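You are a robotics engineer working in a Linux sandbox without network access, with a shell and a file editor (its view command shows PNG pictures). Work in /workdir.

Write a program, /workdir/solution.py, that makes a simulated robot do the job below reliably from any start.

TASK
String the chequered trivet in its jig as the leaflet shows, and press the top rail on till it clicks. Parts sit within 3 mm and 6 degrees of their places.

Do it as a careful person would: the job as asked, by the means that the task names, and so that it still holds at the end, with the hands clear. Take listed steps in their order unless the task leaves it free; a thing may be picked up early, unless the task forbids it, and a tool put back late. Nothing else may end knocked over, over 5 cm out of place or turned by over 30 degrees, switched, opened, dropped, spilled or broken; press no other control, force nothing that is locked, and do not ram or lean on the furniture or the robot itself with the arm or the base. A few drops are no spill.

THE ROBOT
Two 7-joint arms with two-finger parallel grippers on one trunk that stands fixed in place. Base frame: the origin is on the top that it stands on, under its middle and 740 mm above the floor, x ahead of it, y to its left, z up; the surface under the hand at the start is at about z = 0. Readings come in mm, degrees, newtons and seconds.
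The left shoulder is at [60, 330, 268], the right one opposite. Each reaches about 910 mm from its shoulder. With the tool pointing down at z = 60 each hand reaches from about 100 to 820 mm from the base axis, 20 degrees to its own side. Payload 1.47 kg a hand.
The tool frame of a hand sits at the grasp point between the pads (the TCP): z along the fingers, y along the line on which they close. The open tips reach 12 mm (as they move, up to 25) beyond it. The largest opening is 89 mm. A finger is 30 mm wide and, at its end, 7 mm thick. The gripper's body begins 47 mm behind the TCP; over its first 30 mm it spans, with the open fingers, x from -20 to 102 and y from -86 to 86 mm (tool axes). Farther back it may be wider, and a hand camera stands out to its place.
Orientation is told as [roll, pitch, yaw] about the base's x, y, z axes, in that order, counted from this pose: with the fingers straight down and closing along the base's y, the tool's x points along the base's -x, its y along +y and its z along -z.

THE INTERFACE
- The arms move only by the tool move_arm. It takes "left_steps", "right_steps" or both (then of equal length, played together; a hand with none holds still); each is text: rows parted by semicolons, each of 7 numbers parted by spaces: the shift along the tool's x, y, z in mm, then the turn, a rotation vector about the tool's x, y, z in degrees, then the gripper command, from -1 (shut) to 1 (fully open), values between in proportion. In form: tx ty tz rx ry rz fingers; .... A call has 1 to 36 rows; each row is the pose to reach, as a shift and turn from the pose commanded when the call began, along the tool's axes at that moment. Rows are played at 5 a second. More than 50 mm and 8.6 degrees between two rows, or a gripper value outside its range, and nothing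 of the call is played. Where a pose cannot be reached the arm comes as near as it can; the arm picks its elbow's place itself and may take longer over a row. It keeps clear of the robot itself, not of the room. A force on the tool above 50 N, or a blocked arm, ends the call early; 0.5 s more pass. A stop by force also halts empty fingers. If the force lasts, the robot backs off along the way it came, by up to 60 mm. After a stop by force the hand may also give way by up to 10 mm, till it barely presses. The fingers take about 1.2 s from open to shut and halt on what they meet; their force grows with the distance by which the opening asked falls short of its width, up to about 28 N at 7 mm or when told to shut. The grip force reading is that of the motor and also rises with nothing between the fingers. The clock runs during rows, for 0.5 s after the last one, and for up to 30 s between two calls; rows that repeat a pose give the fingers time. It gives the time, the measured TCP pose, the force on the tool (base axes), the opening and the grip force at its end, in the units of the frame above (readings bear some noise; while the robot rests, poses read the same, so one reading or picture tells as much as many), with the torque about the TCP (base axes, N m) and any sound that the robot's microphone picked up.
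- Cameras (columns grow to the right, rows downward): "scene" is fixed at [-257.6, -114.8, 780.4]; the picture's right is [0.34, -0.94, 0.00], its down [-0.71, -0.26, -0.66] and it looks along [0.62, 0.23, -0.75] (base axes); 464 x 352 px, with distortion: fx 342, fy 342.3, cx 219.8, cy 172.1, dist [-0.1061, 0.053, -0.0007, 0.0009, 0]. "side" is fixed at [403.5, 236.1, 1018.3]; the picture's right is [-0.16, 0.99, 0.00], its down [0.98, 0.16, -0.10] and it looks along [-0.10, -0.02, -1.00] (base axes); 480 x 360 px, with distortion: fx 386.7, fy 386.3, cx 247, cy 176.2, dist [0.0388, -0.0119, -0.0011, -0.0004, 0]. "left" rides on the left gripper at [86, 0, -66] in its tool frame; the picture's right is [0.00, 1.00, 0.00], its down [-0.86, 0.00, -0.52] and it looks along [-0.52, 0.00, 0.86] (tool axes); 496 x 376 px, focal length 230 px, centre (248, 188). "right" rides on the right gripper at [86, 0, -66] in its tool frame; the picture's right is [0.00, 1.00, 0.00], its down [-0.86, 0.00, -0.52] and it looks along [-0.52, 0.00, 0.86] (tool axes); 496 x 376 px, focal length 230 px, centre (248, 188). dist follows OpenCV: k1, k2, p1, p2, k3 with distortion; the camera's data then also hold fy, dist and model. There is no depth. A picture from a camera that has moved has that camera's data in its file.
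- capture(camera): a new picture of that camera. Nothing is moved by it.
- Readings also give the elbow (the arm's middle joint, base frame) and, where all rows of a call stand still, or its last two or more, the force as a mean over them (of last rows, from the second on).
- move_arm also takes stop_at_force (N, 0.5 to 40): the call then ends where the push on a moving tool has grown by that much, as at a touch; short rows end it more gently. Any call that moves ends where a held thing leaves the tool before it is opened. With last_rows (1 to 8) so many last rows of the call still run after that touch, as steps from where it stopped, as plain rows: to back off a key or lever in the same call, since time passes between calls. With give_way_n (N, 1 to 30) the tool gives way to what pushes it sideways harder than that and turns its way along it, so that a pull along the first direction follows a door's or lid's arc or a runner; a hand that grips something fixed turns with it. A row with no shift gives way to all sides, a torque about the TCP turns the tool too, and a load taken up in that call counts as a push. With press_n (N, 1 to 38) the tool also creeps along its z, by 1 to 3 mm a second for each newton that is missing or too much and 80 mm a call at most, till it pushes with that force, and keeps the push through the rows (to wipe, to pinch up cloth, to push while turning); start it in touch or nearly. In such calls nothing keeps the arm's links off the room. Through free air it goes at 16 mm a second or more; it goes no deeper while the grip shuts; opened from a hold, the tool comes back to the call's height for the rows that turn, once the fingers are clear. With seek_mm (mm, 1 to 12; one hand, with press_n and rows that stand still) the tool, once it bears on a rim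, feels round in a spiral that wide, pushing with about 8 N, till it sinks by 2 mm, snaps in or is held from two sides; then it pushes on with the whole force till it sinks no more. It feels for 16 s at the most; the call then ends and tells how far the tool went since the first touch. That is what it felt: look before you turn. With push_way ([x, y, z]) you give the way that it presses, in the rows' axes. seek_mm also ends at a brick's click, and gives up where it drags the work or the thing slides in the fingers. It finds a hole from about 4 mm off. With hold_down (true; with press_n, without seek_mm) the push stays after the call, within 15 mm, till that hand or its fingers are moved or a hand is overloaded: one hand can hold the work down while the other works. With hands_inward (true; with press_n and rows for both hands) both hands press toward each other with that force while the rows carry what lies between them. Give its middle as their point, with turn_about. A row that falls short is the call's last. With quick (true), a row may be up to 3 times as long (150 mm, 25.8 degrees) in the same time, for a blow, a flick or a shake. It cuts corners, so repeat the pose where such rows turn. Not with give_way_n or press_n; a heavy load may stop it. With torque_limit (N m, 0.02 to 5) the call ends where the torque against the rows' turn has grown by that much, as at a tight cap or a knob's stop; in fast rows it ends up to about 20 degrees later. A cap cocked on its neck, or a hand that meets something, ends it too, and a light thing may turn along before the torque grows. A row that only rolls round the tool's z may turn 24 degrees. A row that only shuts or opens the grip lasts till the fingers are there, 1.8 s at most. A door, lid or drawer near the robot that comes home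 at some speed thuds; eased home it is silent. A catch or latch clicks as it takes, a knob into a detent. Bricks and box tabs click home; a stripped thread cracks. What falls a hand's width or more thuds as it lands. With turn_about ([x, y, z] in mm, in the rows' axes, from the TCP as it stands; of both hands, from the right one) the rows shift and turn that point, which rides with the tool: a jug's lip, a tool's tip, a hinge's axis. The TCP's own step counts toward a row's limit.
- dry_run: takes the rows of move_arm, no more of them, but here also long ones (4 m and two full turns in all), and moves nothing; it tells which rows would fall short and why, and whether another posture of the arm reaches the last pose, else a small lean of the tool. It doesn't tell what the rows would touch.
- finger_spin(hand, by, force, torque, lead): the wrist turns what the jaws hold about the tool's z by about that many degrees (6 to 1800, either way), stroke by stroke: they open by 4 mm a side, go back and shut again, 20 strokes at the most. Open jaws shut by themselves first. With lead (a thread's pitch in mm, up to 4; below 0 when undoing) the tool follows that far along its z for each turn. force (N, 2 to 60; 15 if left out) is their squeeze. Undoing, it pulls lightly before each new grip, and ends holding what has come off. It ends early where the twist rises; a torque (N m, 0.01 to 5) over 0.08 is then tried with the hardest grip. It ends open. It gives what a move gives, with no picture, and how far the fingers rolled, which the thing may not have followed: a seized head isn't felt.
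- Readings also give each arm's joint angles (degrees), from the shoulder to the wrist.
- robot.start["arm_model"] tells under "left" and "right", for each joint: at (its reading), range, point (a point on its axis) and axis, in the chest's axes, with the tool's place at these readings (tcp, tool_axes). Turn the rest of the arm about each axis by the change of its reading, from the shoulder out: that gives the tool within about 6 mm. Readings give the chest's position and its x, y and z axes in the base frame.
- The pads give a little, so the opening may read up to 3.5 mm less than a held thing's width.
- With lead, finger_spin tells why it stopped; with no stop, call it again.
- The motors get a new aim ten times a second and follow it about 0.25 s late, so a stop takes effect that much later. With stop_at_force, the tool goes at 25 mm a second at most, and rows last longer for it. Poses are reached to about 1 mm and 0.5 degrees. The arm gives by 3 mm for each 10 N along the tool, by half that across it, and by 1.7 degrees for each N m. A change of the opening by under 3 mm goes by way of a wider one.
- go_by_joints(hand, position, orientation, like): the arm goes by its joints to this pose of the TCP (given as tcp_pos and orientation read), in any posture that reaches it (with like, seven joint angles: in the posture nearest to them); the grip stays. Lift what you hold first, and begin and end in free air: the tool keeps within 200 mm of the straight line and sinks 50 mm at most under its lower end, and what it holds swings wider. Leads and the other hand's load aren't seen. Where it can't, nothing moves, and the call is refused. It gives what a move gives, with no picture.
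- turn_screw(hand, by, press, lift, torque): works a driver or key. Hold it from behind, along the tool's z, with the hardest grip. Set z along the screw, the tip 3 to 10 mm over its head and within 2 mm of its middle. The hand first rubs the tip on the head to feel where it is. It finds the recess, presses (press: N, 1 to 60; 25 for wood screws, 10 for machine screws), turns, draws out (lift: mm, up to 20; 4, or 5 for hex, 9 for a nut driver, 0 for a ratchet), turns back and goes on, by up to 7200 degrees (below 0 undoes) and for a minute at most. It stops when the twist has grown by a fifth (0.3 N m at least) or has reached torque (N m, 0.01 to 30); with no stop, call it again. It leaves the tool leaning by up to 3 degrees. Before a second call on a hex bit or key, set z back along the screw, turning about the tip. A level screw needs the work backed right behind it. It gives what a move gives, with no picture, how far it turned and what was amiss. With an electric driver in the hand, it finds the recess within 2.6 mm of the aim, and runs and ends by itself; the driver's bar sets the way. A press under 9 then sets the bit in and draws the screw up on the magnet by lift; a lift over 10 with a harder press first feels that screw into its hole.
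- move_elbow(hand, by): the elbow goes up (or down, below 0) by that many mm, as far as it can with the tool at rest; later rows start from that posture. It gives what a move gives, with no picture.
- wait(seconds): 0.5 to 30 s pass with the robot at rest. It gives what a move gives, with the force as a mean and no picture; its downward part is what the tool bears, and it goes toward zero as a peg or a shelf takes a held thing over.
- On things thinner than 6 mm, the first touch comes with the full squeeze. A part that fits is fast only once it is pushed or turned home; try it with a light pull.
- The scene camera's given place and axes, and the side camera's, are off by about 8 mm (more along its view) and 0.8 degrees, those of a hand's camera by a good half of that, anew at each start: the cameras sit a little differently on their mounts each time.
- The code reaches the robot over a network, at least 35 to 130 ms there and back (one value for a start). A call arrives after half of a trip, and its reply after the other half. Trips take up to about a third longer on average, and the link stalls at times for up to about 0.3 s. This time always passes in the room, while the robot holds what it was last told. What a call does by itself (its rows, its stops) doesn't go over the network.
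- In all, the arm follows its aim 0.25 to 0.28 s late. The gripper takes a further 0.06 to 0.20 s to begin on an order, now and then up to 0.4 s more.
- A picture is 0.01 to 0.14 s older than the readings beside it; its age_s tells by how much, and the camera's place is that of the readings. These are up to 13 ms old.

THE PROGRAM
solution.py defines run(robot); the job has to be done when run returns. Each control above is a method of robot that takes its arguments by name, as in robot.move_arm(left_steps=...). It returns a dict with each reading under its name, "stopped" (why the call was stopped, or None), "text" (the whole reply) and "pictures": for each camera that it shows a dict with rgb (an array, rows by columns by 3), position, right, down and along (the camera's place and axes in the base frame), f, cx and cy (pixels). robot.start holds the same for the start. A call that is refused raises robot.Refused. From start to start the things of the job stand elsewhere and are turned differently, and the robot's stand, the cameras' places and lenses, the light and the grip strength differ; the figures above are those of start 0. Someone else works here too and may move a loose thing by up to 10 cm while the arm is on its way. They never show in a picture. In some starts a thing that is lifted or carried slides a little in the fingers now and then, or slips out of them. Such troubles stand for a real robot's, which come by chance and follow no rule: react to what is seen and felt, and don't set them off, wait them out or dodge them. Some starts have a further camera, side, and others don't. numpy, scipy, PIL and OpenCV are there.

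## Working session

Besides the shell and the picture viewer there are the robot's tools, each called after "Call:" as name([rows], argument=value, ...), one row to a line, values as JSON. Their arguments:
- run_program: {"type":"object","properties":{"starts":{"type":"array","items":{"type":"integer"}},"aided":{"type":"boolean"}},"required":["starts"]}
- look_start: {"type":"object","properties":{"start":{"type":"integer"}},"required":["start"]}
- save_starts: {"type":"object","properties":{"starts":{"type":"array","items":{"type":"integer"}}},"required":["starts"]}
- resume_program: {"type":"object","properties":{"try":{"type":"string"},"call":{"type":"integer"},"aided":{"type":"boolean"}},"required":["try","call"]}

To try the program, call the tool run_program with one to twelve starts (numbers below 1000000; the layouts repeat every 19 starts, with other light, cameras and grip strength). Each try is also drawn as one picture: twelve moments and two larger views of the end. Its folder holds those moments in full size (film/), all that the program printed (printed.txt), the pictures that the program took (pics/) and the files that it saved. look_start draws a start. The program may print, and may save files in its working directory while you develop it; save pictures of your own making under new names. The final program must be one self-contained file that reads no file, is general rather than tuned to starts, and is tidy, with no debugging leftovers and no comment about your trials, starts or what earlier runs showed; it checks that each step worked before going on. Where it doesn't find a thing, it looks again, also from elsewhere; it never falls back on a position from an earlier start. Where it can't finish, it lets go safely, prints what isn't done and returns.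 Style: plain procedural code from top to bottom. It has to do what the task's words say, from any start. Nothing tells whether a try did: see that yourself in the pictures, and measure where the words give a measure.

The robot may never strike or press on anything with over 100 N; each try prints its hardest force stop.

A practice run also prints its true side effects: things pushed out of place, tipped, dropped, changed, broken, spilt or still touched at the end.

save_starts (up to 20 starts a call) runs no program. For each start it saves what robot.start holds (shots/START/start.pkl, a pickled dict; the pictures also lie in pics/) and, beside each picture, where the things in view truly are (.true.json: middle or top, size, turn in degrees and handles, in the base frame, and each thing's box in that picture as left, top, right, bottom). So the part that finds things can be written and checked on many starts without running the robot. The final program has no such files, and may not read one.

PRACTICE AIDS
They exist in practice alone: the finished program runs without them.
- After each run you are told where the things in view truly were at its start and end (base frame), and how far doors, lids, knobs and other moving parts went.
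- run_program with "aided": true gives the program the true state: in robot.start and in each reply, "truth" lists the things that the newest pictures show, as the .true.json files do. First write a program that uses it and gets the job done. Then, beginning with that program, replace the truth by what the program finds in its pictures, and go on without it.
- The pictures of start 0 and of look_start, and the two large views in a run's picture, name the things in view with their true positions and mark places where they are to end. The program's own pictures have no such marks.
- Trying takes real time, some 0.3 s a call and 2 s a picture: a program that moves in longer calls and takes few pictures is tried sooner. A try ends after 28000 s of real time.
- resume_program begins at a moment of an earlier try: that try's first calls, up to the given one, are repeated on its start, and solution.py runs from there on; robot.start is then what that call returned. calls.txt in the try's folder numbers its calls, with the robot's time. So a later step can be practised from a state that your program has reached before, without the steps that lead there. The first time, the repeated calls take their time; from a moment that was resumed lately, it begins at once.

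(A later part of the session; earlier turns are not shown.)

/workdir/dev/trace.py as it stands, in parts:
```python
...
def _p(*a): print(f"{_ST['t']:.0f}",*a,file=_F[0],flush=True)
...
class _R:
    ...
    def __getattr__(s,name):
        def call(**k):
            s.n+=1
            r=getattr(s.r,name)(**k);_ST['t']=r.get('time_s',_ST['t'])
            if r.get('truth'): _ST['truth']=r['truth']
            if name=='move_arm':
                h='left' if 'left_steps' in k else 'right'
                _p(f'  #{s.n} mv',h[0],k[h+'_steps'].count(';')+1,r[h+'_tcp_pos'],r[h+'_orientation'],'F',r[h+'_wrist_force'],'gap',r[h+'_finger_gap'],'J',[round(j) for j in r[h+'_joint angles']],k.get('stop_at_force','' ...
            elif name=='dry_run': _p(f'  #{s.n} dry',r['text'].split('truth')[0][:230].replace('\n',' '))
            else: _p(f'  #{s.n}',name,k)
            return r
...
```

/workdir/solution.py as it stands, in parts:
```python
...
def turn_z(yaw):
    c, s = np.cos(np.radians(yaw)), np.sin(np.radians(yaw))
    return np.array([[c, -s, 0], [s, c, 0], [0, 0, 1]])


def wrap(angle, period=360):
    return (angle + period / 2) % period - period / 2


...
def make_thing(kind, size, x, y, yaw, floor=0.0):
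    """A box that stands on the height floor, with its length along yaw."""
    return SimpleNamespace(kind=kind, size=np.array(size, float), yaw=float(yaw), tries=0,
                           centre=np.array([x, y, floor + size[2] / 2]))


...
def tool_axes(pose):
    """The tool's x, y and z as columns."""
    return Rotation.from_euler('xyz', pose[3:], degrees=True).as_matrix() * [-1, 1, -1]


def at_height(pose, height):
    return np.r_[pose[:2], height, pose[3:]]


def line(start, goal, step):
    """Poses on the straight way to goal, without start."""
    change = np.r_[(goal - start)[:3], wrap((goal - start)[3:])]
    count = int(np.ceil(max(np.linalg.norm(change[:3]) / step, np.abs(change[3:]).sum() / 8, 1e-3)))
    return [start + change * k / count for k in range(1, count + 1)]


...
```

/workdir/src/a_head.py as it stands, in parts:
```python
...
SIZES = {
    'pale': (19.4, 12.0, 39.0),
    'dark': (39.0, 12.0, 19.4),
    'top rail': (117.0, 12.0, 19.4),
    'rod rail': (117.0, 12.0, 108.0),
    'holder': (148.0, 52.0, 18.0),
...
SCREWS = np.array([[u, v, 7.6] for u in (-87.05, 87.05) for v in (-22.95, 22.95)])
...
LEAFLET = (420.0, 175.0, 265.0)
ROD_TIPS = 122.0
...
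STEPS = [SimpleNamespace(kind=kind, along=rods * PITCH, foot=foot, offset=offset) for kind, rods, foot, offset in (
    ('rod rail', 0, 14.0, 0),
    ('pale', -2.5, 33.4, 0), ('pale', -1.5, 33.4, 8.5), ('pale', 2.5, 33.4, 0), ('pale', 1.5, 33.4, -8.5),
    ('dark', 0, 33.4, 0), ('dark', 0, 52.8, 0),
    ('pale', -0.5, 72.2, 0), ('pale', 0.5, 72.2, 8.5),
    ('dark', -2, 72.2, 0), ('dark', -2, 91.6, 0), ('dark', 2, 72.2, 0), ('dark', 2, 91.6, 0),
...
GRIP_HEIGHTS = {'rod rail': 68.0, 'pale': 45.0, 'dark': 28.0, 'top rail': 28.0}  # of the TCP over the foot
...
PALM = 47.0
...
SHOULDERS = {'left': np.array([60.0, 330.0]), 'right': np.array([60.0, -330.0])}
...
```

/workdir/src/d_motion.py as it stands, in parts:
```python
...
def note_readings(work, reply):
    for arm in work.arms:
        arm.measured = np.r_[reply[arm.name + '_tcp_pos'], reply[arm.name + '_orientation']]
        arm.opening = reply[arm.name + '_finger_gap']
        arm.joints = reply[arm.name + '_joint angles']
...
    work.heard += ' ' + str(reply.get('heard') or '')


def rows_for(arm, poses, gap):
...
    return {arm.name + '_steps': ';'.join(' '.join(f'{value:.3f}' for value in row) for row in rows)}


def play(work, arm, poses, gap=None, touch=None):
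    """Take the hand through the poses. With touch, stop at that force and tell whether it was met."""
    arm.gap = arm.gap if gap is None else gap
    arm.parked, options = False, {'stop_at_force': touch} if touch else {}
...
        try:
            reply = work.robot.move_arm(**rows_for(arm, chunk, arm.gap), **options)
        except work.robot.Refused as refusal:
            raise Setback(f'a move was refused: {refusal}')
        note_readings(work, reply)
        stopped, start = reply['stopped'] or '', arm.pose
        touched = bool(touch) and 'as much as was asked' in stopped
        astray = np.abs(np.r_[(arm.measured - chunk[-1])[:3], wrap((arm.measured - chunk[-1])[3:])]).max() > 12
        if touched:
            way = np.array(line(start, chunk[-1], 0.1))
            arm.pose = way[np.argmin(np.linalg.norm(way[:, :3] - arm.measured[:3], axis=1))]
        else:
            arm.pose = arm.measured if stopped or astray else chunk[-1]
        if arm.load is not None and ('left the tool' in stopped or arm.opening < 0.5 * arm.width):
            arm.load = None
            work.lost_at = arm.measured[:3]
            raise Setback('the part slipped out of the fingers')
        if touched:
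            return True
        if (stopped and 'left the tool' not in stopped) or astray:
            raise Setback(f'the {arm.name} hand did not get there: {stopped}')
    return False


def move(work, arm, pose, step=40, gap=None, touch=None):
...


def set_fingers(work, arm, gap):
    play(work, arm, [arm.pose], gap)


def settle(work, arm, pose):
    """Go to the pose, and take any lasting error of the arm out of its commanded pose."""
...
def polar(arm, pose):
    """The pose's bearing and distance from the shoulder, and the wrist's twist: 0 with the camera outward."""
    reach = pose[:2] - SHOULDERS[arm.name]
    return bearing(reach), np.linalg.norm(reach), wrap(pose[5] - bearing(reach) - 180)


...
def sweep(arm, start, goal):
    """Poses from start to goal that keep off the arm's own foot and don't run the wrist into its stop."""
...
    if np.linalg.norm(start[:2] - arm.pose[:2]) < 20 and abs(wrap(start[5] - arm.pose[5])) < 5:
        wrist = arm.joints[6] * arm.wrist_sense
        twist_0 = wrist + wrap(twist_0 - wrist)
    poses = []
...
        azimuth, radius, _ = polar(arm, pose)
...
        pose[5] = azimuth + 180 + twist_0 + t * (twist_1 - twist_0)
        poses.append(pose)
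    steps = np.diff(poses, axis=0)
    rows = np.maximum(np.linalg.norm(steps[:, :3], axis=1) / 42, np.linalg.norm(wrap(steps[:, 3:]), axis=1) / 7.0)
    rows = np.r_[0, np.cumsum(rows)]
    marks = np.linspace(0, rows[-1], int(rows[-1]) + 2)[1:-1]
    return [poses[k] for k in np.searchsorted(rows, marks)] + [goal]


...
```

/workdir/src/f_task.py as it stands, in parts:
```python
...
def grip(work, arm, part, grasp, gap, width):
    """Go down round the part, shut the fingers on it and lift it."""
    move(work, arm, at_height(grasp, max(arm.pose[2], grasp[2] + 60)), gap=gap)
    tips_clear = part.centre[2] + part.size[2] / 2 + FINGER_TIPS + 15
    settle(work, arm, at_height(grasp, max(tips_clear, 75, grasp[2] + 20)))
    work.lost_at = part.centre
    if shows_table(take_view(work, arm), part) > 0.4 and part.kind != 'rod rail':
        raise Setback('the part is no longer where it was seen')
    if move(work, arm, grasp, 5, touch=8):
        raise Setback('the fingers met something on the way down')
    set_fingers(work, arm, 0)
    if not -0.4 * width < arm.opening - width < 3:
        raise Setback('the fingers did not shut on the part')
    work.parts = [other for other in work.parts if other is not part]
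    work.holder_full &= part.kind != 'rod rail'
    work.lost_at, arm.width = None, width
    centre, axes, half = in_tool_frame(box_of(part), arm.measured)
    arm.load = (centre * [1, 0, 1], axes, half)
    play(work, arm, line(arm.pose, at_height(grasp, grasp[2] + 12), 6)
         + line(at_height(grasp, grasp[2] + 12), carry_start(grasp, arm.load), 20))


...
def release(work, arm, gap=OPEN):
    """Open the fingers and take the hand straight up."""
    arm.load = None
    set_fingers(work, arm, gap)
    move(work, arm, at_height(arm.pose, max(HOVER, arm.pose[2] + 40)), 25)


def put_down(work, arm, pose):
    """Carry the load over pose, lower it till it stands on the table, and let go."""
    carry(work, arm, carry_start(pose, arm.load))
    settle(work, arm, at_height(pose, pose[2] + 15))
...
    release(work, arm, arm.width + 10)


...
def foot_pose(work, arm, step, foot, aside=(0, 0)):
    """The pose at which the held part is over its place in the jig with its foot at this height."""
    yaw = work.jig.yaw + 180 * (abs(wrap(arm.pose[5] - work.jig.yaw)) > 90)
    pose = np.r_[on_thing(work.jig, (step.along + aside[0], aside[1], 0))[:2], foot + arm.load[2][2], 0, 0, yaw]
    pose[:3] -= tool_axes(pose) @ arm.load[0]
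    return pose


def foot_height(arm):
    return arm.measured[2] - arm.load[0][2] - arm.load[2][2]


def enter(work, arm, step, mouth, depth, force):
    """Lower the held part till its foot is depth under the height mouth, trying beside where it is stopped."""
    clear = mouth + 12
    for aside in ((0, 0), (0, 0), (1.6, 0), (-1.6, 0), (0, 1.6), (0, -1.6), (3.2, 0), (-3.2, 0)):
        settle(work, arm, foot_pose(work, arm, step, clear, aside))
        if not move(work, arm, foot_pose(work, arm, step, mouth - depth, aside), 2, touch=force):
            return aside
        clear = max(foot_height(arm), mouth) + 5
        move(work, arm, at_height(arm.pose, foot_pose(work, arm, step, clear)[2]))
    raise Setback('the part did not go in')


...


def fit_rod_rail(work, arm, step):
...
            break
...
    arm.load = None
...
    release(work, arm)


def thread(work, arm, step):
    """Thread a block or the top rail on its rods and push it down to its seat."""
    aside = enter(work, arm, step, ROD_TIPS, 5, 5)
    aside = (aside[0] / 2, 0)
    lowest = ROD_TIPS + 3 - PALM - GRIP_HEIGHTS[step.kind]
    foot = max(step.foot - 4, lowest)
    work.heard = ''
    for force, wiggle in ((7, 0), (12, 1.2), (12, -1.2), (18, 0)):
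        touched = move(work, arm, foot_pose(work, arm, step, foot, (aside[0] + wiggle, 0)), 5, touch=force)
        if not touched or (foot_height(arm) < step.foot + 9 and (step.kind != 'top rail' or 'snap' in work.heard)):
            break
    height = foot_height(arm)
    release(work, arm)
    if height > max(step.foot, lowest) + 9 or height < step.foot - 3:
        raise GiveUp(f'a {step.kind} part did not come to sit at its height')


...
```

```bash
cd /workdir && python - <<'E'
import re
def sub(f,a,b):
    s=open(f).read(); assert s.count(a)==1,(f,a[:50],s.count(a)); open(f,'w').write(s.replace(a,b))
M='src/d_motion.py';T='src/f_task.py'
sub(M,"""        arm.joints = reply[arm.name + '_joint angles']
""","""        arm.joints = reply[arm.name + '_joint angles']
        arm.wrench = np.array([reply[arm.name + '_wrist_force'], reply[arm.name + '_wrist_torque']])
""")
sub(M,"""    start, fingers = tool_axes(arm.pose), np.clip(gap / 44.4 - 1, -1, 1)
    rows = [np.r_[(pose[:3] - arm.pose[:3]) @ start,
                  Rotation.from_matrix(start.T @ tool_axes(pose)).as_rotvec(degrees=True), fingers] for pose in poses]
    return {arm.name + '_steps': ';'.join(' '.join(f'{value:.3f}' for value in row) for row in rows)}
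""","""    start, rows, turn = tool_axes(arm.pose), [], np.zeros(3)
    for pose in poses:
        short = Rotation.from_matrix(start.T @ tool_axes(pose)).as_rotvec(degrees=True)
        long = short * (1 - 360 / max(np.linalg.norm(short), 1e-9)) if short.any() else short
        turn = short if np.linalg.norm(short - turn) <= np.linalg.norm(long - turn) else long
        rows.append(np.r_[(pose[:3] - arm.pose[:3]) @ start, turn, np.clip(gap / 44.4 - 1, -1, 1)])
    return {arm.name + '_steps': ';'.join(' '.join(f'{value:.3f}' for value in row) for row in rows)}
""")
sub(M,"""    for chunk in np.array_split(np.array(poses), -(-len(poses) // 20)):""","""    for chunk in np.array_split(np.array(poses), -(-len(poses) // (36 if touch else 14))):""")
sub(M,"""    return play(work, arm, line(arm.pose, pose, 5 if touch else step), gap, touch)""","""    return play(work, arm, line(arm.pose, pose, step), gap, touch)""")
sub(M,"""    (_, radius_0, twist_0), (_, radius_1, twist_1) = polar(arm, start), polar(arm, goal)""","""    (azimuth_0, radius_0, twist_0), (azimuth_1, radius_1, twist_1) = polar(arm, start), polar(arm, goal)""")
sub(M,"""        least = min(270, radius_0 + t * (radius_1 - radius_0))
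""","""        if abs(azimuth_1 - azimuth_0) > 110:
            azimuth, radius = azimuth_0 + t * (azimuth_1 - azimuth_0), 0
        least = min(270, radius_0 + t * (radius_1 - radius_0))
""")
sub(M,"""            azimuth, radius = azimuth_0 + t * (azimuth_1 - azimuth_0), 0
        least = min(270, radius_0 + t * (radius_1 - radius_0))
        pose[:2] = SHOULDERS[arm.name] + turn_z(azimuth)[:2, 0] * max(radius, least)
""","""            azimuth, radius = azimuth_0 + t * (azimuth_1 - azimuth_0), even_radius
        pose[:2] = SHOULDERS[arm.name] + turn_z(azimuth)[:2, 0] * max(radius, min(270, even_radius))
""")
sub(M,"""        pose = start + t * (goal - start)
        azimuth, radius, _""","""        pose, even_radius = start + t * (goal - start), radius_0 + t * (radius_1 - radius_0)
        azimuth, radius, _""")
sub(M,"np.linalg.norm(wrap(steps[:, 3:]), axis=1) / 7.5)","np.linalg.norm(wrap(steps[:, 3:]), axis=1) / 7.0)")
sub(M,"for t in np.linspace(0, 1, 200):","for t in np.linspace(0, 1, 300):")
sub(T,"move(work, arm, grasp, touch=8)","move(work, arm, grasp, 5, touch=8)")
sub(T,"move(work, arm, at_height(pose, pose[2] - 1.5), touch=4)","move(work, arm, at_height(pose, pose[2] - 1.5), 2, touch=4)")
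sub(T,"(aside[0] + wiggle, 0)), touch=force)","(aside[0] + wiggle, 0)), 5, touch=force)")
sub(T,"mouth - depth, aside), touch=force)","mouth - depth, aside), 2, touch=force)")
s=open(T).read()
a=s.index("def fit_rod_rail");b=s.index("def thread")
s=s[:a]+'''def way_off_the_rim(work, arm):
    """Press lightly on what stopped the rod rail, and tell from force and torque where to shift it in the jig."""
    play(work, arm, [at_height(arm.pose, arm.pose[2] - 0.9)] * 4)
    force, torque = arm.wrench @ turn_z(work.jig.yaw)
    end = -(1000 * torque[1] + GRIP_HEIGHTS['rod rail'] * force[0]) / max(force[2], 1.5)
    shift = np.clip(0.4 * force[:2], -0.8, 0.8)
    if abs(end) > 25 and abs(force[1]) < 1:
        shift[0] = -0.8 * np.sign(end)
    return shift


def fit_rod_rail(work, arm, step):
    """Feel the rod rail into the jig's slot with forces too light to turn it in the fingers."""
    aside = np.zeros(2)
    settle(work, arm, foot_pose(work, arm, step, 50))
    for attempt in range(16):
        if not move(work, arm, foot_pose(work, arm, step, step.foot + 7, aside), 1, touch=3.5):
            break
        shift = way_off_the_rim(work, arm)
        if np.abs(shift).max() < 0.4:
            shift[1] = (1.5, -1.5, 3, -3)[attempt % 4] - aside[1]
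        aside += shift
        move(work, arm, foot_pose(work, arm, step, foot_height(arm) + 2, aside))
    move(work, arm, foot_pose(work, arm, step, step.foot - 4, aside), 2, touch=10)
    arm.load = None
    set_fingers(work, arm, 14)
    move(work, arm, at_height(arm.pose, ROD_TIPS - PALM - 5), 1.5, touch=5)
    release(work, arm)


'''+s[b:]
open(T,'w').write(s)
sub('src/a_head.py',"BRACKETS = (142.0, 37.0, 30.0)","BRACKETS = (142.0, 37.0, 28.0)")
E
cat src/*.py > solution.py; cat dev/trace.py | sed 's/^for _n in _TRACE.*//' >> solution.py; cat >> solution.py <<'E'
def _run(robot):
    work = SimpleNamespace(robot=robot, arms=[], jig=None, leaflet=None, holder=None, holder_full=False, parts=[], done=0, heard='', lost_at=None, rail_holes=np.zeros(3))
    for name in SHOULDERS:
        work.arms.append(SimpleNamespace(name=name, gap=0, load=None, width=3, parked=False, mount=np.zeros(6),wrist_sense=1))
    note_readings(work, robot.start)
    for arm in work.arms: arm.pose = arm.measured
    arm=work.arms[1]
    work.jig=make_thing('jig',SIZES['jig'],280,-60,90)
    g=globals();wo=way_off_the_rim
    def w2(work,arm):
        s=wo(work,arm);_p('   shift',s,arm.wrench[1]*100);return s
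    g['way_off_the_rim']=w2
    for dx,dy,dyaw in ((0,0,0),(0,2,0),(0,-2,0),(2,0,0),(-2,0,0),(1.5,1.5,.5),(-1,-3,-.7),(3,-1,0)):
        arm.load=(np.array([0,0,14.]),np.eye(3),np.array(SIZES['rod rail'])/2)
        work.jig=make_thing('jig',SIZES['jig'],280+dx,-61+dy if dx==dy==0 else -60+dy,90+dyaw)
        _p('=====',dx,dy,dyaw)
        fit_rod_rail(work,arm,STEPS[0])
        _p('TRUTH',[(t['centre'],t['yaw'],t['tilt']) for t in _ST['truth'] if t['name']=='rod rail'])
        settle(work,arm,np.array([280,-60,130,0,0,-90.]));settle(work,arm,np.array([280,-60,82,0,0,-90.]));set_fingers(work,arm,0);move(work,arm,np.array([280,-60,125,0,0,-90.]),6)
E
```

```text
(no output)
```

Call:
resume_program(try="runs/011_start4", call=69, aided=true)

```text
start 4: the program ran to its end; ended at 443 s after 236 calls; force stops 0; side effects: none; picture: runs/014_start4/film.png
truly, at the start (base frame, mm): rod rail middle [329.0, 171.0, 72.0], turned -112.0 degrees; large pale block middle [119.0, -76.0, 19.0], turned -114.0 degrees; large dark block middle [379.0, -259.0, 10.0], turned -65.0 degrees; large pale block middle [394.0, -74.0, 19.0], turned -38.0 degrees; large dark block middle [215.0, -97.0, 10.0], turned -153.0 degrees; large pale block middle [215.0, 75.0, 19.0], turned -162.0 degrees; large dark block middle [318.0, -244.0, 10.0], turned -175.0 degrees; large pale block middle [242.0, 150.0, 19.0], turned -103.0 degrees; large dark block middle [486.0, -323.0, 10.0], turned -42.0 degrees; large pale block middle [355.0, -71.0, 19.0], turned -164.0 degrees; large dark block middle [362.0, -342.0, 10.0], turned -84.0 degrees; large pale block middle [276.0, 313.0, 19.0], turned 67.0 degrees; large dark block middle [405.0, 9.0, 10.0], turned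 -17.0 degrees; top rail middle [328.0, -443.0, 10.0], turned -79.0 degrees; trivet leaflet middle [572.0, -22.0, 133.0], turned -91.0 degrees; rail holder middle [329.0, 171.0, 13.0], turned -112.0 degrees
truly, at the end (base frame, mm): rod rail middle [189.0, -62.0, 16.0], turned -102.0 degrees; large pale block middle [119.0, -76.0, 19.0], turned -114.0 degrees; large dark block middle [379.0, -259.0, 10.0], turned -65.0 degrees; large pale block middle [394.0, -74.0, 19.0], turned -38.0 degrees; large dark block middle [214.0, -97.0, 10.0], turned -153.0 degrees; large pale block middle [215.0, 75.0, 19.0], turned -162.0 degrees; large dark block middle [318.0, -244.0, 10.0], turned -175.0 degrees; large pale block middle [242.0, 150.0, 19.0], turned -103.0 degrees; large dark block middle [486.0, -323.0, 10.0], turned -42.0 degrees; large pale block middle [355.0, -71.0, 19.0], turned -164.0 degrees; large dark block middle [362.0, -342.0, 10.0], turned -84.0 degrees; large pale block middle [276.0, 313.0, 19.0], turned 67.0 degrees; large dark block middle [405.0, 9.0, 10.0], turned -17.0 degrees; top rail middle [328.0, -443.0, 10.0], turned -79.0 degrees; rail holder middle [329.0, 171.0, 13.0], turned -112.0 degrees; trivet leaflet middle [572.0, -22.0, 133.0], turned -91.0 degrees
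```

```bash
cd /workdir && d=$(ls -d runs/*_start4 | tail -n1); sed -E 's/ J \[[^]]*\]//; s/STOP.*/STOP/' $d/out.txt | grep -vE 'gap 2[34]|gap 2\.. +$' | cut -c1-150 | head -120
```

```text
0 ===== 0 0 0
87   #2 mv r 30 [279.6, -61.0, 96.0] [0.1, 0.1, -89.7] F [-0.5, 0.3, -0.4] gap 2.6 3.5 STOP
88    shift [-0.8  -0.12] [ 2. -1.  2.]
91   #5 mv r 9 [279.9, -61.3, 95.2] [0.1, 0.0, -89.6] F [-0.3, 0.1, -0.9] gap 2.6 3.5 STOP
92    shift [-0.32  0.28] [-3. -1. -5.]
95   #8 mv r 9 [280.6, -61.6, 96.0] [0.0, -0.1, -89.8] F [-0.9, -0.4, -0.5] gap 2.6 3.5 STOP
96    shift [0.2  0.68] [-12.   7.  -5.]
100   #11 mv r 9 [280.0, -61.7, 89.2] [0.0, 0.0, -89.8] F [-0.4, 0.7, -0.1] gap 2.6 3.5  
102   #12 mv r 6 [280.2, -61.4, 81.9] [0.0, -0.1, -89.8] F [-0.2, -0.3, 0.5] gap 2.6 10 STOP
103   #13 mv r 1 [280.3, -61.4, 81.9] [0.0, -0.1, -89.8] F [-0.9, -0.1, -0.4] gap 14.1   
105   #14 mv r 8 [280.6, -61.1, 75.6] [0.0, 0.0, -89.7] F [-0.2, -0.3, 0.9] gap 14.1 5 STOP
107 TRUTH [([280.0, -60.0, 68.0], -90.0, 0)]
113 ===== 0 2 0
119   #22 mv r 29 [279.9, -58.1, 96.4] [-0.1, -0.1, -89.8] F [-0.4, 0.0, 0.6] gap 2.9 3.5 STOP
121    shift [-0.8  0.2] [ 5. -1. -1.]
123   #25 mv r 10 [279.5, -58.4, 96.0] [-0.1, -0.1, -90.2] F [-0.3, 0.2, -0.3] gap 2.9 3.5 STOP
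125    shift [-0.16 -0.04] [-2.  0.  0.]
127   #28 mv r 9 [281.4, -58.5, 96.2] [-0.1, 0.0, -90.2] F [-0.9, -0.1, 0.1] gap 2.9 3.5 STOP
129    shift [-0.8   0.36] [4. 6. 3.]
131   #31 mv r 9 [280.4, -59.0, 95.2] [-0.1, -0.1, -90.2] F [0.0, 0.0, -0.7] gap 2.9 3.5 STOP
133   #32 mv r 4 [280.5, -59.7, 94.5] [-0.1, 0.0, -90.2] F [-0.4, 1.1, -0.3] gap 3.4   
133    shift [0.8  0.16] [3. 5. 5.]
135   #34 mv r 8 [280.4, -59.2, 95.3] [-0.1, -0.1, -90.2] F [0.3, -0.7, 0.8] gap 2.8 3.5 STOP
136    shift [-0.8   0.28] [6. 3. 1.]
140   #37 mv r 9 [280.2, -59.8, 89.1] [-0.1, -0.1, -90.2] F [0.4, -1.0, -0.1] gap 2.8 3.5  
142   #38 mv r 6 [280.2, -59.1, 81.7] [-0.1, -0.1, -90.2] F [0.2, 0.0, 0.9] gap 2.8 10 STOP
143   #39 mv r 1 [280.2, -59.1, 81.7] [-0.1, -0.1, -90.2] F [-0.4, -0.3, -0.5] gap 14.3   
145   #40 mv r 8 [280.3, -59.6, 75.8] [-0.1, -0.1, -90.2] F [0.3, -0.2, 1.1] gap 14.3 5 STOP
148 TRUTH [([280.0, -60.0, 68.0], -90.0, 0)]
151   #45 mv r 1 [279.6, -59.5, 82.5] [0.0, -0.1, -90.1] F [-0.5, 0.4, 1.0] gap 3.5   
153 ===== 0 -2 0
160   #48 mv r 29 [280.3, -60.7, 96.7] [0.0, 0.1, -90.1] F [-0.4, 2.6, 1.1] gap 2.8 3.5 STOP
161    shift [0.8  0.32] [ 7.  6. -1.]
165   #51 mv r 10 [279.7, -60.2, 89.0] [0.1, 0.2, -90.0] F [-0.3, 2.1, 0.6] gap 2.8 3.5  
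167   #52 mv r 6 [280.1, -60.1, 82.4] [0.0, 0.0, -90.1] F [-0.6, 1.0, 1.9] gap 2.8 10 STOP
168   #53 mv r 1 [279.3, -61.3, 82.2] [0.0, 0.0, -90.1] F [0.1, -0.2, 0.5] gap 14.3   
170   #54 mv r 9 [279.9, -60.1, 75.7] [0.0, 0.0, -90.1] F [-0.3, 0.1, 0.7] gap 14.3 5 STOP
173 TRUTH [([280.0, -60.0, 68.0], -90.0, 0)]
178 ===== 2 0 0
185   #62 mv r 30 [281.5, -60.0, 96.2] [0.0, 0.0, -90.1] F [-0.8, 0.1, -0.6] gap 2.9 3.5 STOP
186    shift [-0.8  -0.04] [3. 3. 2.]
189   #65 mv r 10 [281.2, -60.5, 96.9] [0.0, -0.1, -90.1] F [-1.0, 0.7, 0.1] gap 2.9 3.5 STOP
190    shift [0.2  0.28] [4. 7. 4.]
192   #68 mv r 10 [283.3, -60.2, 98.0] [0.0, -0.1, -90.1] F [-0.1, -0.6, 0.9] gap 2.9 3.5 STOP
194    shift [-0.24  0.36] [ 0.  2. -2.]
197   #71 mv r 11 [279.3, -60.4, 95.7] [0.1, -0.1, -90.1] F [0.2, -0.2, -0.5] gap 2.9 3.5 STOP
198    shift [ 0.04 -0.6 ] [ -9. -11.   0.]
202   #74 mv r 9 [280.0, -60.4, 89.3] [-0.1, 0.3, -90.0] F [-0.4, 0.3, 0.0] gap 2.9 3.5  
203   #75 mv r 6 [280.3, -60.2, 81.7] [0.0, 0.1, -90.1] F [-0.7, -1.6, 8.6] gap 2.9 10  
205   #76 mv r 1 [280.2, -60.5, 81.8] [-0.1, 0.2, -90.1] F [0.0, -0.2, 0.2] gap 14.1   
207   #77 mv r 6 [279.4, -60.4, 75.9] [-0.1, 0.2, -90.1] F [-0.9, 0.7, 1.4] gap 14.1 5 STOP
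209 TRUTH [([280.0, -60.0, 68.0], -90.0, 0)]
215 ===== -2 0 0
222   #85 mv r 29 [278.5, -59.3, 96.2] [0.1, 0.2, -89.8] F [1.5, 0.5, 0.4] gap 2.5 3.5 STOP
223    shift [ 0.04 -0.64] [  2. -10.  -5.]
226   #88 mv r 10 [279.5, -59.2, 95.4] [-0.1, 0.2, -89.8] F [0.2, -0.2, 0.1] gap 2.5 3.5 STOP
227    shift [-0.8  -0.16] [ 5.  1. -3.]
231   #91 mv r 9 [279.4, -60.1, 89.1] [0.0, 0.2, -89.8] F [2.0, 0.1, -0.3] gap 3.2 3.5  
233   #92 mv r 6 [279.7, -59.5, 81.7] [0.1, 0.0, -89.9] F [1.2, 0.1, 1.5] gap 2.8 10 STOP
234   #93 mv r 1 [278.6, -59.9, 81.9] [0.1, 0.0, -89.9] F [-0.1, -0.2, -0.4] gap 13.8   
236   #94 mv r 8 [279.0, -60.1, 75.7] [0.1, 0.0, -89.9] F [0.3, -0.6, 0.5] gap 13.8 5 STOP
238 TRUTH [([280.0, -60.0, 68.0], -90.0, 0)]
244 ===== 1.5 1.5 0.5
251   #102 mv r 30 [280.4, -58.4, 95.2] [-0.1, -0.4, -89.5] F [0.3, 0.0, 0.4] gap 2.9 3.5 STOP
252   #103 mv r 4 [280.5, -58.4, 95.4] [0.2, 0.0, -89.7] F [-1.1, 0.4, 3.2] gap 3.3   
252    shift [0.16383358 0.438587  ] [-20.  12.  -7.]
255   #105 mv r 9 [280.4, -58.4, 95.7] [0.2, 0.2, -89.6] F [-0.6, 1.0, 0.0] gap 3.4 3.5 STOP
256   #106 mv r 4 [280.9, -58.2, 95.5] [0.1, 0.1, -89.7] F [-1.9, -1.1, 2.5] gap 3.4   
256    shift [-0.43335108  0.76381074] [ -8.  10. -13.]
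259   #108 mv r 9 [279.8, -58.2, 95.4] [0.3, 0.2, -89.6] F [-1.1, -0.7, 0.4] gap 2.7 3.5 STOP
260    shift [-0.79647892  0.406966  ] [10.  5. -2.]
264   #111 mv r 9 [279.7, -59.3, 88.4] [0.3, 0.3, -89.6] F [0.5, 0.0, -0.2] gap 2.7 3.5  
266   #112 mv r 6 [279.8, -59.0, 81.7] [0.3, 0.1, -89.6] F [-1.1, -0.1, 1.7] gap 2.7 10 STOP
267   #113 mv r 1 [278.8, -59.5, 81.6] [0.3, 0.2, -89.6] F [-0.6, -0.2, 0.1] gap 13.9   
269   #114 mv r 8 [279.8, -59.1, 75.6] [0.3, 0.1, -89.6] F [-0.2, -0.2, 0.8] gap 13.9 5 STOP
271 TRUTH [([280.0, -60.0, 68.0], -90.0, 0)]
275   #119 mv r 1 [279.8, -59.6, 82.1] [-0.1, 0.2, -90.0] F [-0.1, 0.5, 0.2] gap 3.0   
277   #120 mv r 8 [280.3, -60.3, 125.4] [0.0, 0.2, -90.0] F [-0.2, -0.7, -0.8] gap 3.0   
277 ===== -1 -3 -0.7
278   #121 mv r 1 [278.3, -63.2, 118.0] [-0.1, 0.1, -90.5] F [-0.3, 0.1, 0.0] gap 3.0   
283   #122 mv r 30 [279.4, -63.0, 101.4] [-0.1, 0.1, -90.5] F [-0.1, -0.4, 0.7] gap 3.0 3.5 STOP
284   #123 mv r 4 [279.5, -62.8, 101.3] [-0.1, -0.1, -90.5] F [-0.6, 0.2, 2.9] gap 3.0   
284    shift [0.8        0.24095945] [-10.   2.  -1.]
285   #124 mv r 1 [278.9, -62.1, 103.0] [-0.1, 0.1, -90.5] F [-0.4, -0.2, 0.2] gap 3.0   
287   #125 mv r 15 [279.6, -60.9, 100.2] [-0.1, 0.2, -90.5] F [-0.4, 0.3, 0.0] gap 3.0 3.5 STOP
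288   #126 mv r 4 [279.2, -61.2, 100.4] [0.0, 0.2, -90.4] F [-0.7, 1.5, 2.5] gap 3.0   
288    shift [0.8       0.2873093] [-1. -5.  0.]
289   #127 mv r 1 [279.1, -61.5, 102.3] [-0.1, 0.1, -90.5] F [0.3, 0.2, -0.9] gap 3.0   
291   #128 mv r 14 [279.1, -60.6, 100.1] [0.0, 0.2, -90.5] F [-0.2, -0.3, 0.8] gap 3.0 3.5 STOP
293   #129 mv r 4 [278.6, -61.1, 100.6] [0.0, 0.3, -90.4] F [0.2, 2.8, 1.2] gap 3.0   
293    shift [ 0.8        -0.06631099] [ 5. -1.  4.]
293   #130 mv r 1 [278.6, -61.4, 102.1] [-0.1, 0.1, -90.5] F [0.2, -0.5, -0.9] gap 3.0   
295   #131 mv r 14 [279.6, -60.2, 99.4] [0.0, 0.1, -90.4] F [0.4, 0.1, 0.8] gap 3.2 3.5 STOP
297   #132 mv r 4 [279.3, -60.1, 99.4] [0.1, 0.0, -90.4] F [1.2, 0.2, 2.4] gap 3.2   
297    shift [ 0.08585819 -0.47898682] [-18.  -3.   4.]
299   #134 mv r 13 [279.5, -59.8, 99.5] [0.0, 0.1, -90.4] F [0.7, -0.5, 0.4] gap 2.9 3.5 STOP
301    shift [ 0.21073603 -0.8       ] [ -9. -12.   5.]
304   #137 mv r 13 [279.9, -59.7, 98.4] [0.0, 0.2, -90.4] F [0.5, -0.2, -0.7] gap 3.4 3.5 STOP
305   #138 mv r 4 [279.7, -60.0, 98.3] [0.1, 0.4, -90.7] F [0.6, 1.3, 2.2] gap 3.4   
305    shift [ 0.52289327 -0.23362925] [11. -4. 13.]
308   #140 mv r 12 [280.1, -59.7, 99.6] [0.0, 0.2, -90.8] F [-0.4, -0.5, -0.2] gap 3.5 3.5 STOP
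309   #141 mv r 4 [280.1, -59.7, 99.6] [0.0, 0.2, -90.8] F [-0.2, -0.1, 0.3] gap 3.5   
309    shift [-0.04097437  0.07950535] [ 0. -1.  3.]
311   #143 mv r 13 [276.8, -59.6, 101.9] [0.0, 0.2, -90.9] F [0.3, 0.5, 1.2] gap 2.9 3.5 STOP
312    shift [ 0.12780992 -0.6384862 ] [-1. -5. -1.]
315   #146 mv r 15 [276.8, -59.4, 101.7] [0.0, 0.2, -90.9] F [0.0, 1.3, 0.4] gap 2.9 3.5 STOP
316    shift [-0.27606966 -0.32339688] [-8.  2. -4.]
319   #149 mv r 15 [277.3, -60.2, 101.5] [-0.1, 0.1, -90.9] F [0.0, 0.5, -0.2] gap 2.9 3.5 STOP
320    shift [0.8        0.39801543] [-14.   2.   1.]
322   #152 mv r 15 [277.5, -58.9, 101.8] [0.0, 0.1, -90.9] F [0.2, 0.3, 0.4] gap 2.9 3.5 STOP
324    shift [0.8       0.1565673] [-9.  2.  1.]
326   #155 mv r 15 [277.4, -58.6, 101.5] [-0.1, 0.1, -90.9] F [-0.2, 0.5, 0.3] gap 2.9 3.5 STOP
328    shift [-0.07559591 -0.36095049] [-3. -1.  1.]
330   #158 mv r 15 [281.6, -58.5, 100.6] [-0.2, 0.3, -90.7] F [-0.7, 0.1, 0.3] gap 2.9 3.5 STOP
332   #159 mv r 4 [282.2, -58.8, 100.8] [-0.2, 0.6, -90.6] F [-1.8, -0.6, 2.3] gap 3.0   
332    shift [-0.24877833  0.71701419] [10. 10.  6.]
334   #161 mv r 14 [281.1, -58.9, 100.0] [-0.2, 0.6, -90.6] F [-0.5, 0.1, -1.4] gap 2.8 3.5 STOP
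336   #162 mv r 4 [280.9, -58.6, 99.8] [-0.2, 0.4, -90.4] F [-0.9, 0.1, 2.2] gap 3.2   
336    shift [-0.8         0.36046181] [16.  9.  8.]
337   #163 mv r 1 [281.2, -59.7, 101.5] [-0.1, 0.1, -90.6] F [0.0, -0.3, -1.5] gap 3.0   
```

```bash
cd /workdir && d=runs/014_start4; sed -E 's/ J \[[^]]*\]//; s/STOP.*/STOP/' $d/out.txt | awk '$1>=337' | grep -E 'TRUTH|====|STOP|gap 1|HEARD|Error|Setback' | cut -c1-130 | head -24; ls $d/film | head -20 | tr '\n' ' '; ls $d/pics | tail -n 6 | tr '\n' ' '
```

```text
338   #164 mv r 13 [280.9, -59.5, 99.7] [-0.2, 0.3, -90.4] F [0.2, -0.5, -0.4] gap 3.0 3.5 STOP
343   #167 mv r 13 [280.2, -59.2, 99.1] [0.1, 0.4, -90.5] F [-0.2, 0.2, 0.6] gap 3.3 3.5 STOP
346   #170 mv r 12 [281.2, -59.8, 99.6] [-0.3, 0.7, -90.6] F [-1.5, -0.5, -0.1] gap 3.3 10 STOP
348   #171 mv r 1 [281.7, -60.1, 99.6] [0.3, 0.3, -90.6] F [-0.5, 0.9, 0.1] gap 14.2   
352   #172 mv r 20 [282.3, -59.2, 75.7] [0.3, 0.3, -90.6] F [-1.1, -0.4, 0.6] gap 14.2 5 STOP
355 TRUTH [([280.0, -60.0, 68.0], -90.0, 0)]
361 ===== 3 -1 0
367   #180 mv r 29 [283.5, -60.6, 97.5] [0.1, 0.1, -89.7] F [0.4, -0.5, -0.4] gap 2.8 3.5 STOP
371   #183 mv r 11 [281.3, -60.6, 96.0] [0.1, 0.1, -90.2] F [-0.4, 0.4, -0.2] gap 2.8 3.5 STOP
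375   #186 mv r 9 [280.3, -60.4, 95.3] [0.1, 0.1, -90.2] F [-0.9, 0.6, 0.2] gap 2.8 3.5 STOP
379   #189 mv r 9 [280.4, -60.3, 94.7] [0.1, 0.1, -90.2] F [-0.1, 1.2, -1.0] gap 2.8 3.5 STOP
383   #192 mv r 8 [286.4, -60.8, 97.7] [0.2, 0.0, -90.2] F [1.1, -0.7, 0.6] gap 2.8 3.5 STOP
387   #195 mv r 11 [281.1, -60.5, 95.8] [0.1, 0.1, -90.2] F [-0.2, -0.9, 0.0] gap 2.8 3.5 STOP
391   #198 mv r 9 [281.0, -61.0, 96.1] [0.1, 0.1, -90.2] F [-0.2, -0.3, 0.1] gap 2.8 3.5 STOP
395   #201 mv r 10 [281.4, -61.4, 96.3] [0.1, 0.1, -90.2] F [-0.8, 0.0, 0.4] gap 2.8 3.5 STOP
399   #204 mv r 10 [280.9, -61.1, 95.9] [0.1, 0.1, -90.2] F [0.1, 0.4, 0.4] gap 2.8 3.5 STOP
403   #207 mv r 9 [280.4, -60.3, 94.6] [0.1, 0.1, -90.2] F [0.0, -0.5, -0.8] gap 2.8 3.5 STOP
407   #210 mv r 8 [280.6, -60.5, 95.4] [0.1, 0.1, -90.2] F [0.2, 0.7, 0.4] gap 2.8 3.5 STOP
412   #213 mv r 9 [280.3, -60.0, 94.9] [0.1, 0.0, -90.2] F [-0.1, -0.4, 0.6] gap 2.8 3.5 STOP
415   #216 mv r 8 [284.7, -59.8, 97.9] [-0.2, 0.2, -90.3] F [0.9, 0.7, -0.5] gap 3.2 3.5 STOP
419   #219 mv r 11 [287.0, -60.2, 97.6] [-0.1, 0.2, -90.1] F [0.5, 0.0, 0.4] gap 2.9 3.5 STOP
423   #222 mv r 11 [286.2, -58.7, 97.8] [-0.1, 0.2, -90.1] F [0.7, 0.0, 0.7] gap 2.9 3.5 STOP
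427   #225 mv r 11 [279.8, -59.7, 95.3] [-0.1, 0.3, -90.1] F [0.3, -0.8, -0.8] gap 2.9 3.5 STOP
431   #228 mv r 10 [286.2, -59.0, 97.6] [-0.1, 0.3, -90.1] F [-0.1, -0.4, 0.8] gap 2.9 10 STOP
00_79s.png 01_100s.png 02_111s.png 03_133s.png 04_160s.png 05_189s.png 06_210s.png 07_251s.png 08_298s.png 09_348s.png 10_387s.png 11_443s.png ls: cannot access 'runs/014_start4/pics': No such file or directory
```

View /workdir/runs/014_start4/film.png

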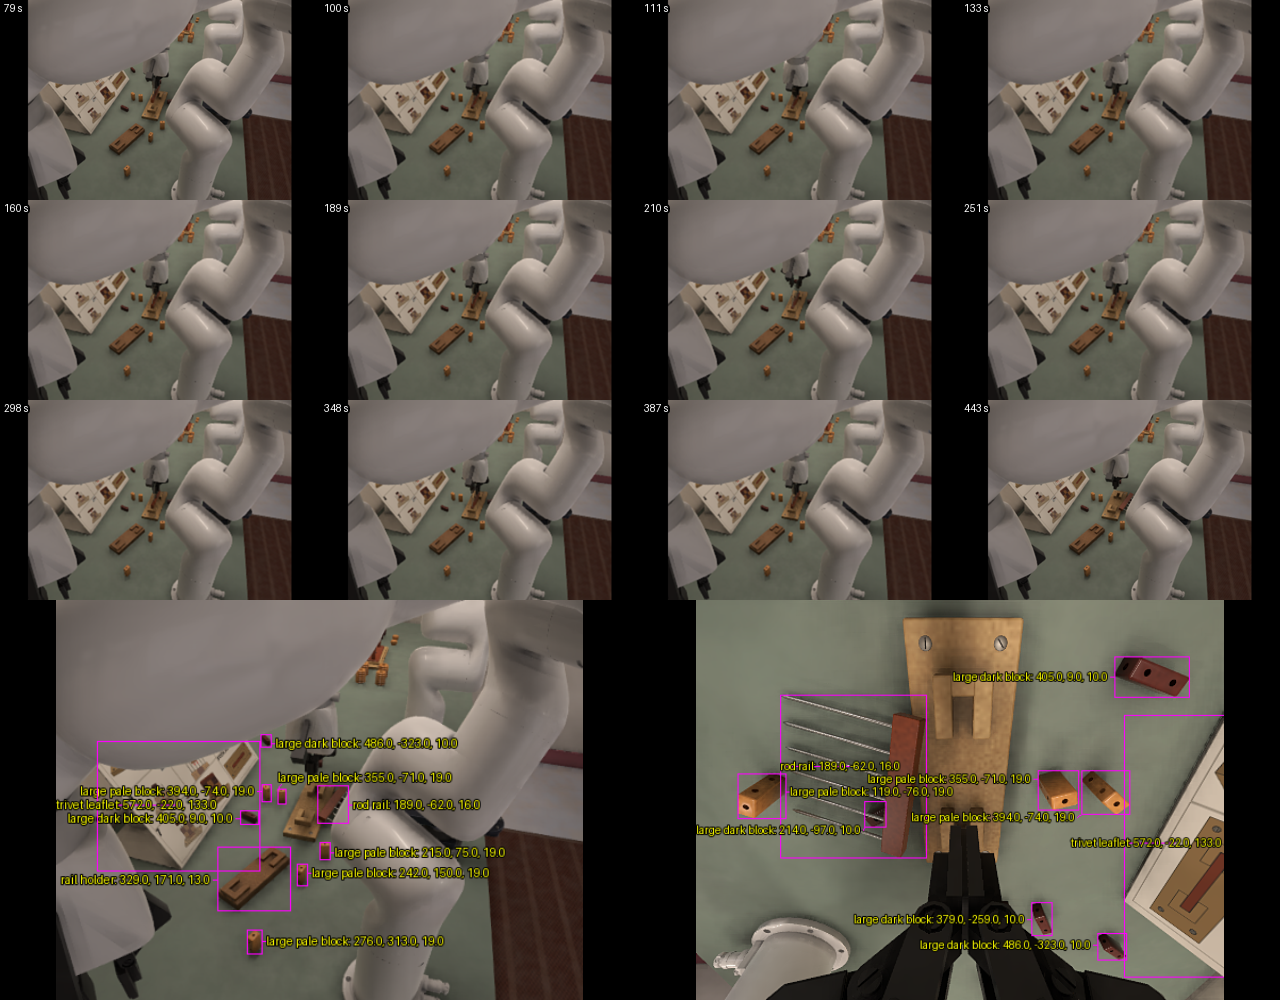

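```bash
cd /workdir && python - <<'E'
def sub(f,a,b):
    s=open(f).read(); assert s.count(a)==1,(f,a[:50],s.count(a)); open(f,'w').write(s.replace(a,b))
M='src/d_motion.py';T='src/f_task.py'
sub(M,"""        arm.wrench = np.array([reply[arm.name + '_wrist_force'], reply[arm.name + '_wrist_torque']])
""","")
sub(M,'''def play(work, arm, poses, gap=None, touch=None):
    """Take the hand through the poses. With touch, stop at that force and tell whether it was met."""
    arm.gap = arm.gap if gap is None else gap
    arm.parked, options = False, {'stop_at_force': touch} if touch else {}
    for chunk in np.array_split(np.array(poses), -(-len(poses) // (36 if touch else 14))):''','''def play(work, arm, poses, gap=None, touch=None, press=None):
    """Take the hand through the poses. With touch, stop at that force and tell whether it was met;
    with press, push down with that force all along."""
    arm.gap = arm.gap if gap is None else gap
    arm.parked, options = False, {'stop_at_force': touch} if touch else {'press_n': press} if press else {}
    for chunk in np.array_split(np.array(poses), -(-len(poses) // (36 if options else 14))):''')
sub(M,"""        stopped, start = reply['stopped'] or '', arm.pose
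""","""        stopped, start = reply['stopped'] or '', arm.pose
        if press:
            chunk[-1, 2] = arm.measured[2] - 0.3 * press
""")
sub(M,"""def set_fingers(""",'''def stir(work, arm, radius, force):
    """Push the held part down lightly while the hand goes round in small circles, so that it finds its way in."""
    circles = [arm.pose + np.r_[radius * turn_z(angle)[:2, 0], 0, 0, 0, 0] for angle in range(0, 721, 45)]
    play(work, arm, circles + [arm.pose] * 2, press=force)


def set_fingers(''')
s=open(T).read()
a=s.index("def way_off_the_rim");b=s.index("def thread")
s=s[:a]+'''def fit_rod_rail(work, arm, step):
    """Feel the rod rail into the jig's slot with forces too light to turn it in the fingers."""
    settle(work, arm, foot_pose(work, arm, step, 50))
    if move(work, arm, foot_pose(work, arm, step, step.foot + 6), 1, touch=3.5):
        rim = foot_height(arm)
        for radius in (1, 1.8, 2.6, 3.4):
            stir(work, arm, radius, 3)
            if foot_height(arm) < rim - 7:
                break
    move(work, arm, foot_pose(work, arm, step, step.foot - 4), 2, touch=10)
    arm.load = None
    set_fingers(work, arm, 14)
    move(work, arm, at_height(arm.pose, ROD_TIPS - PALM - 5), 1.5, touch=5)
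    release(work, arm)


'''+s[b:]
open(T,'w').write(s)
sub('dev/trace.py',"k.get('stop_at_force',''),('STOP '+r['stopped'][:110]) if r['stopped'] else ''","k.get('stop_at_force','') or (f\"P{k['press_n']}\" if 'press_n' in k else ''),('TOUCH' if 'as much as was' in r['stopped'] else 'STOP '+r['stopped'][:110]) if r['stopped'] else ''")
E
cat src/*.py > solution.py; cat dev/trace.py | sed 's/^for _n in _TRACE.*//' >> solution.py; cat >> solution.py <<'E'
def _run(robot):
    work = SimpleNamespace(robot=robot, arms=[], jig=None, leaflet=None, holder=None, holder_full=False, parts=[], done=0, heard='', lost_at=None, rail_holes=np.zeros(3))
    for name in SHOULDERS:
        work.arms.append(SimpleNamespace(name=name, gap=0, load=None, width=3, parked=False, mount=np.zeros(6),wrist_sense=1))
    note_readings(work, robot.start)
    for arm in work.arms: arm.pose = arm.measured
    arm=work.arms[1]
    g=globals();wo=stir
    def w2(*a):
        wo(*a);_p('   stir',a[2],[(t['centre'],t['tilt']) for t in _ST['truth'] if t['name']=='rod rail'])
    g['stir']=w2
    for dx,dy,dyaw in ((0,0,0),(0,2,0),(0,-2,0),(2,0,0),(-2,0,0),(1.5,1.5,.5),(-1,-3,-.7),(3,-1,0),(0,3,0),(1,1,1)):
        arm.load=(np.array([0,0,14.]),np.eye(3),np.array(SIZES['rod rail'])/2)
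        work.jig=make_thing('jig',SIZES['jig'],280+dx,-61+dy if dx==dy==0 else -60+dy,90+dyaw)
        _p('=====',dx,dy,dyaw)
        fit_rod_rail(work,arm,STEPS[0])
        _p('TRUTH',[(t['centre'],t['yaw'],t['tilt']) for t in _ST['truth'] if t['name']=='rod rail'])
        settle(work,arm,np.array([280,-60,130,0,0,-90.]));settle(work,arm,np.array([280,-60,82,0,0,-90.]));set_fingers(work,arm,0);move(work,arm,np.array([280,-60,125,0,0,-90.]),6)
E
```

```text
(no output)
```

Call:
resume_program(try="runs/011_start4", call=69, aided=true)

```text
start 4: the program ran to its end; ended at 433 s after 157 calls; force stops 0; side effects: tv comb is still touched; picture: runs/015_start4/film.png
truly, at the start (base frame, mm): rod rail middle [329.0, 171.0, 72.0], turned -112.0 degrees; large pale block middle [119.0, -76.0, 19.0], turned -114.0 degrees; large dark block middle [379.0, -259.0, 10.0], turned -65.0 degrees; large pale block middle [394.0, -74.0, 19.0], turned -38.0 degrees; large dark block middle [215.0, -97.0, 10.0], turned -153.0 degrees; large pale block middle [215.0, 75.0, 19.0], turned -162.0 degrees; large dark block middle [318.0, -244.0, 10.0], turned -175.0 degrees; large pale block middle [242.0, 150.0, 19.0], turned -103.0 degrees; large dark block middle [486.0, -323.0, 10.0], turned -42.0 degrees; large pale block middle [355.0, -71.0, 19.0], turned -164.0 degrees; large dark block middle [362.0, -342.0, 10.0], turned -84.0 degrees; large pale block middle [276.0, 313.0, 19.0], turned 67.0 degrees; large dark block middle [405.0, 9.0, 10.0], turned -17.0 degrees; top rail middle [328.0, -443.0, 10.0], turned -79.0 degrees; trivet leaflet middle [572.0, -22.0, 133.0], turned -91.0 degrees; rail holder middle [329.0, 171.0, 13.0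], turned -112.0 degrees
truly, at the end (base frame, mm): rod rail middle [277.0, -51.0, 109.0], turned -90.0 degrees; large pale block middle [119.0, -76.0, 19.0], turned -114.0 degrees; large dark block middle [379.0, -259.0, 10.0], turned -65.0 degrees; large pale block middle [394.0, -74.0, 19.0], turned -38.0 degrees; large dark block middle [215.0, -97.0, 10.0], turned -153.0 degrees; large pale block middle [215.0, 75.0, 19.0], turned -162.0 degrees; large dark block middle [318.0, -244.0, 10.0], turned -175.0 degrees; large pale block middle [242.0, 150.0, 19.0], turned -103.0 degrees; large dark block middle [486.0, -323.0, 10.0], turned -42.0 degrees; large pale block middle [355.0, -71.0, 19.0], turned -164.0 degrees; large dark block middle [362.0, -342.0, 10.0], turned -84.0 degrees; large pale block middle [276.0, 313.0, 19.0], turned 67.0 degrees; large dark block middle [405.0, 9.0, 10.0], turned -17.0 degrees; top rail middle [328.0, -443.0, 10.0], turned -79.0 degrees; rail holder middle [329.0, 171.0, 13.0], turned -112.0 degrees; trivet leaflet middle [572.0, -22.0, 133.0], turned -91.0 degrees
```

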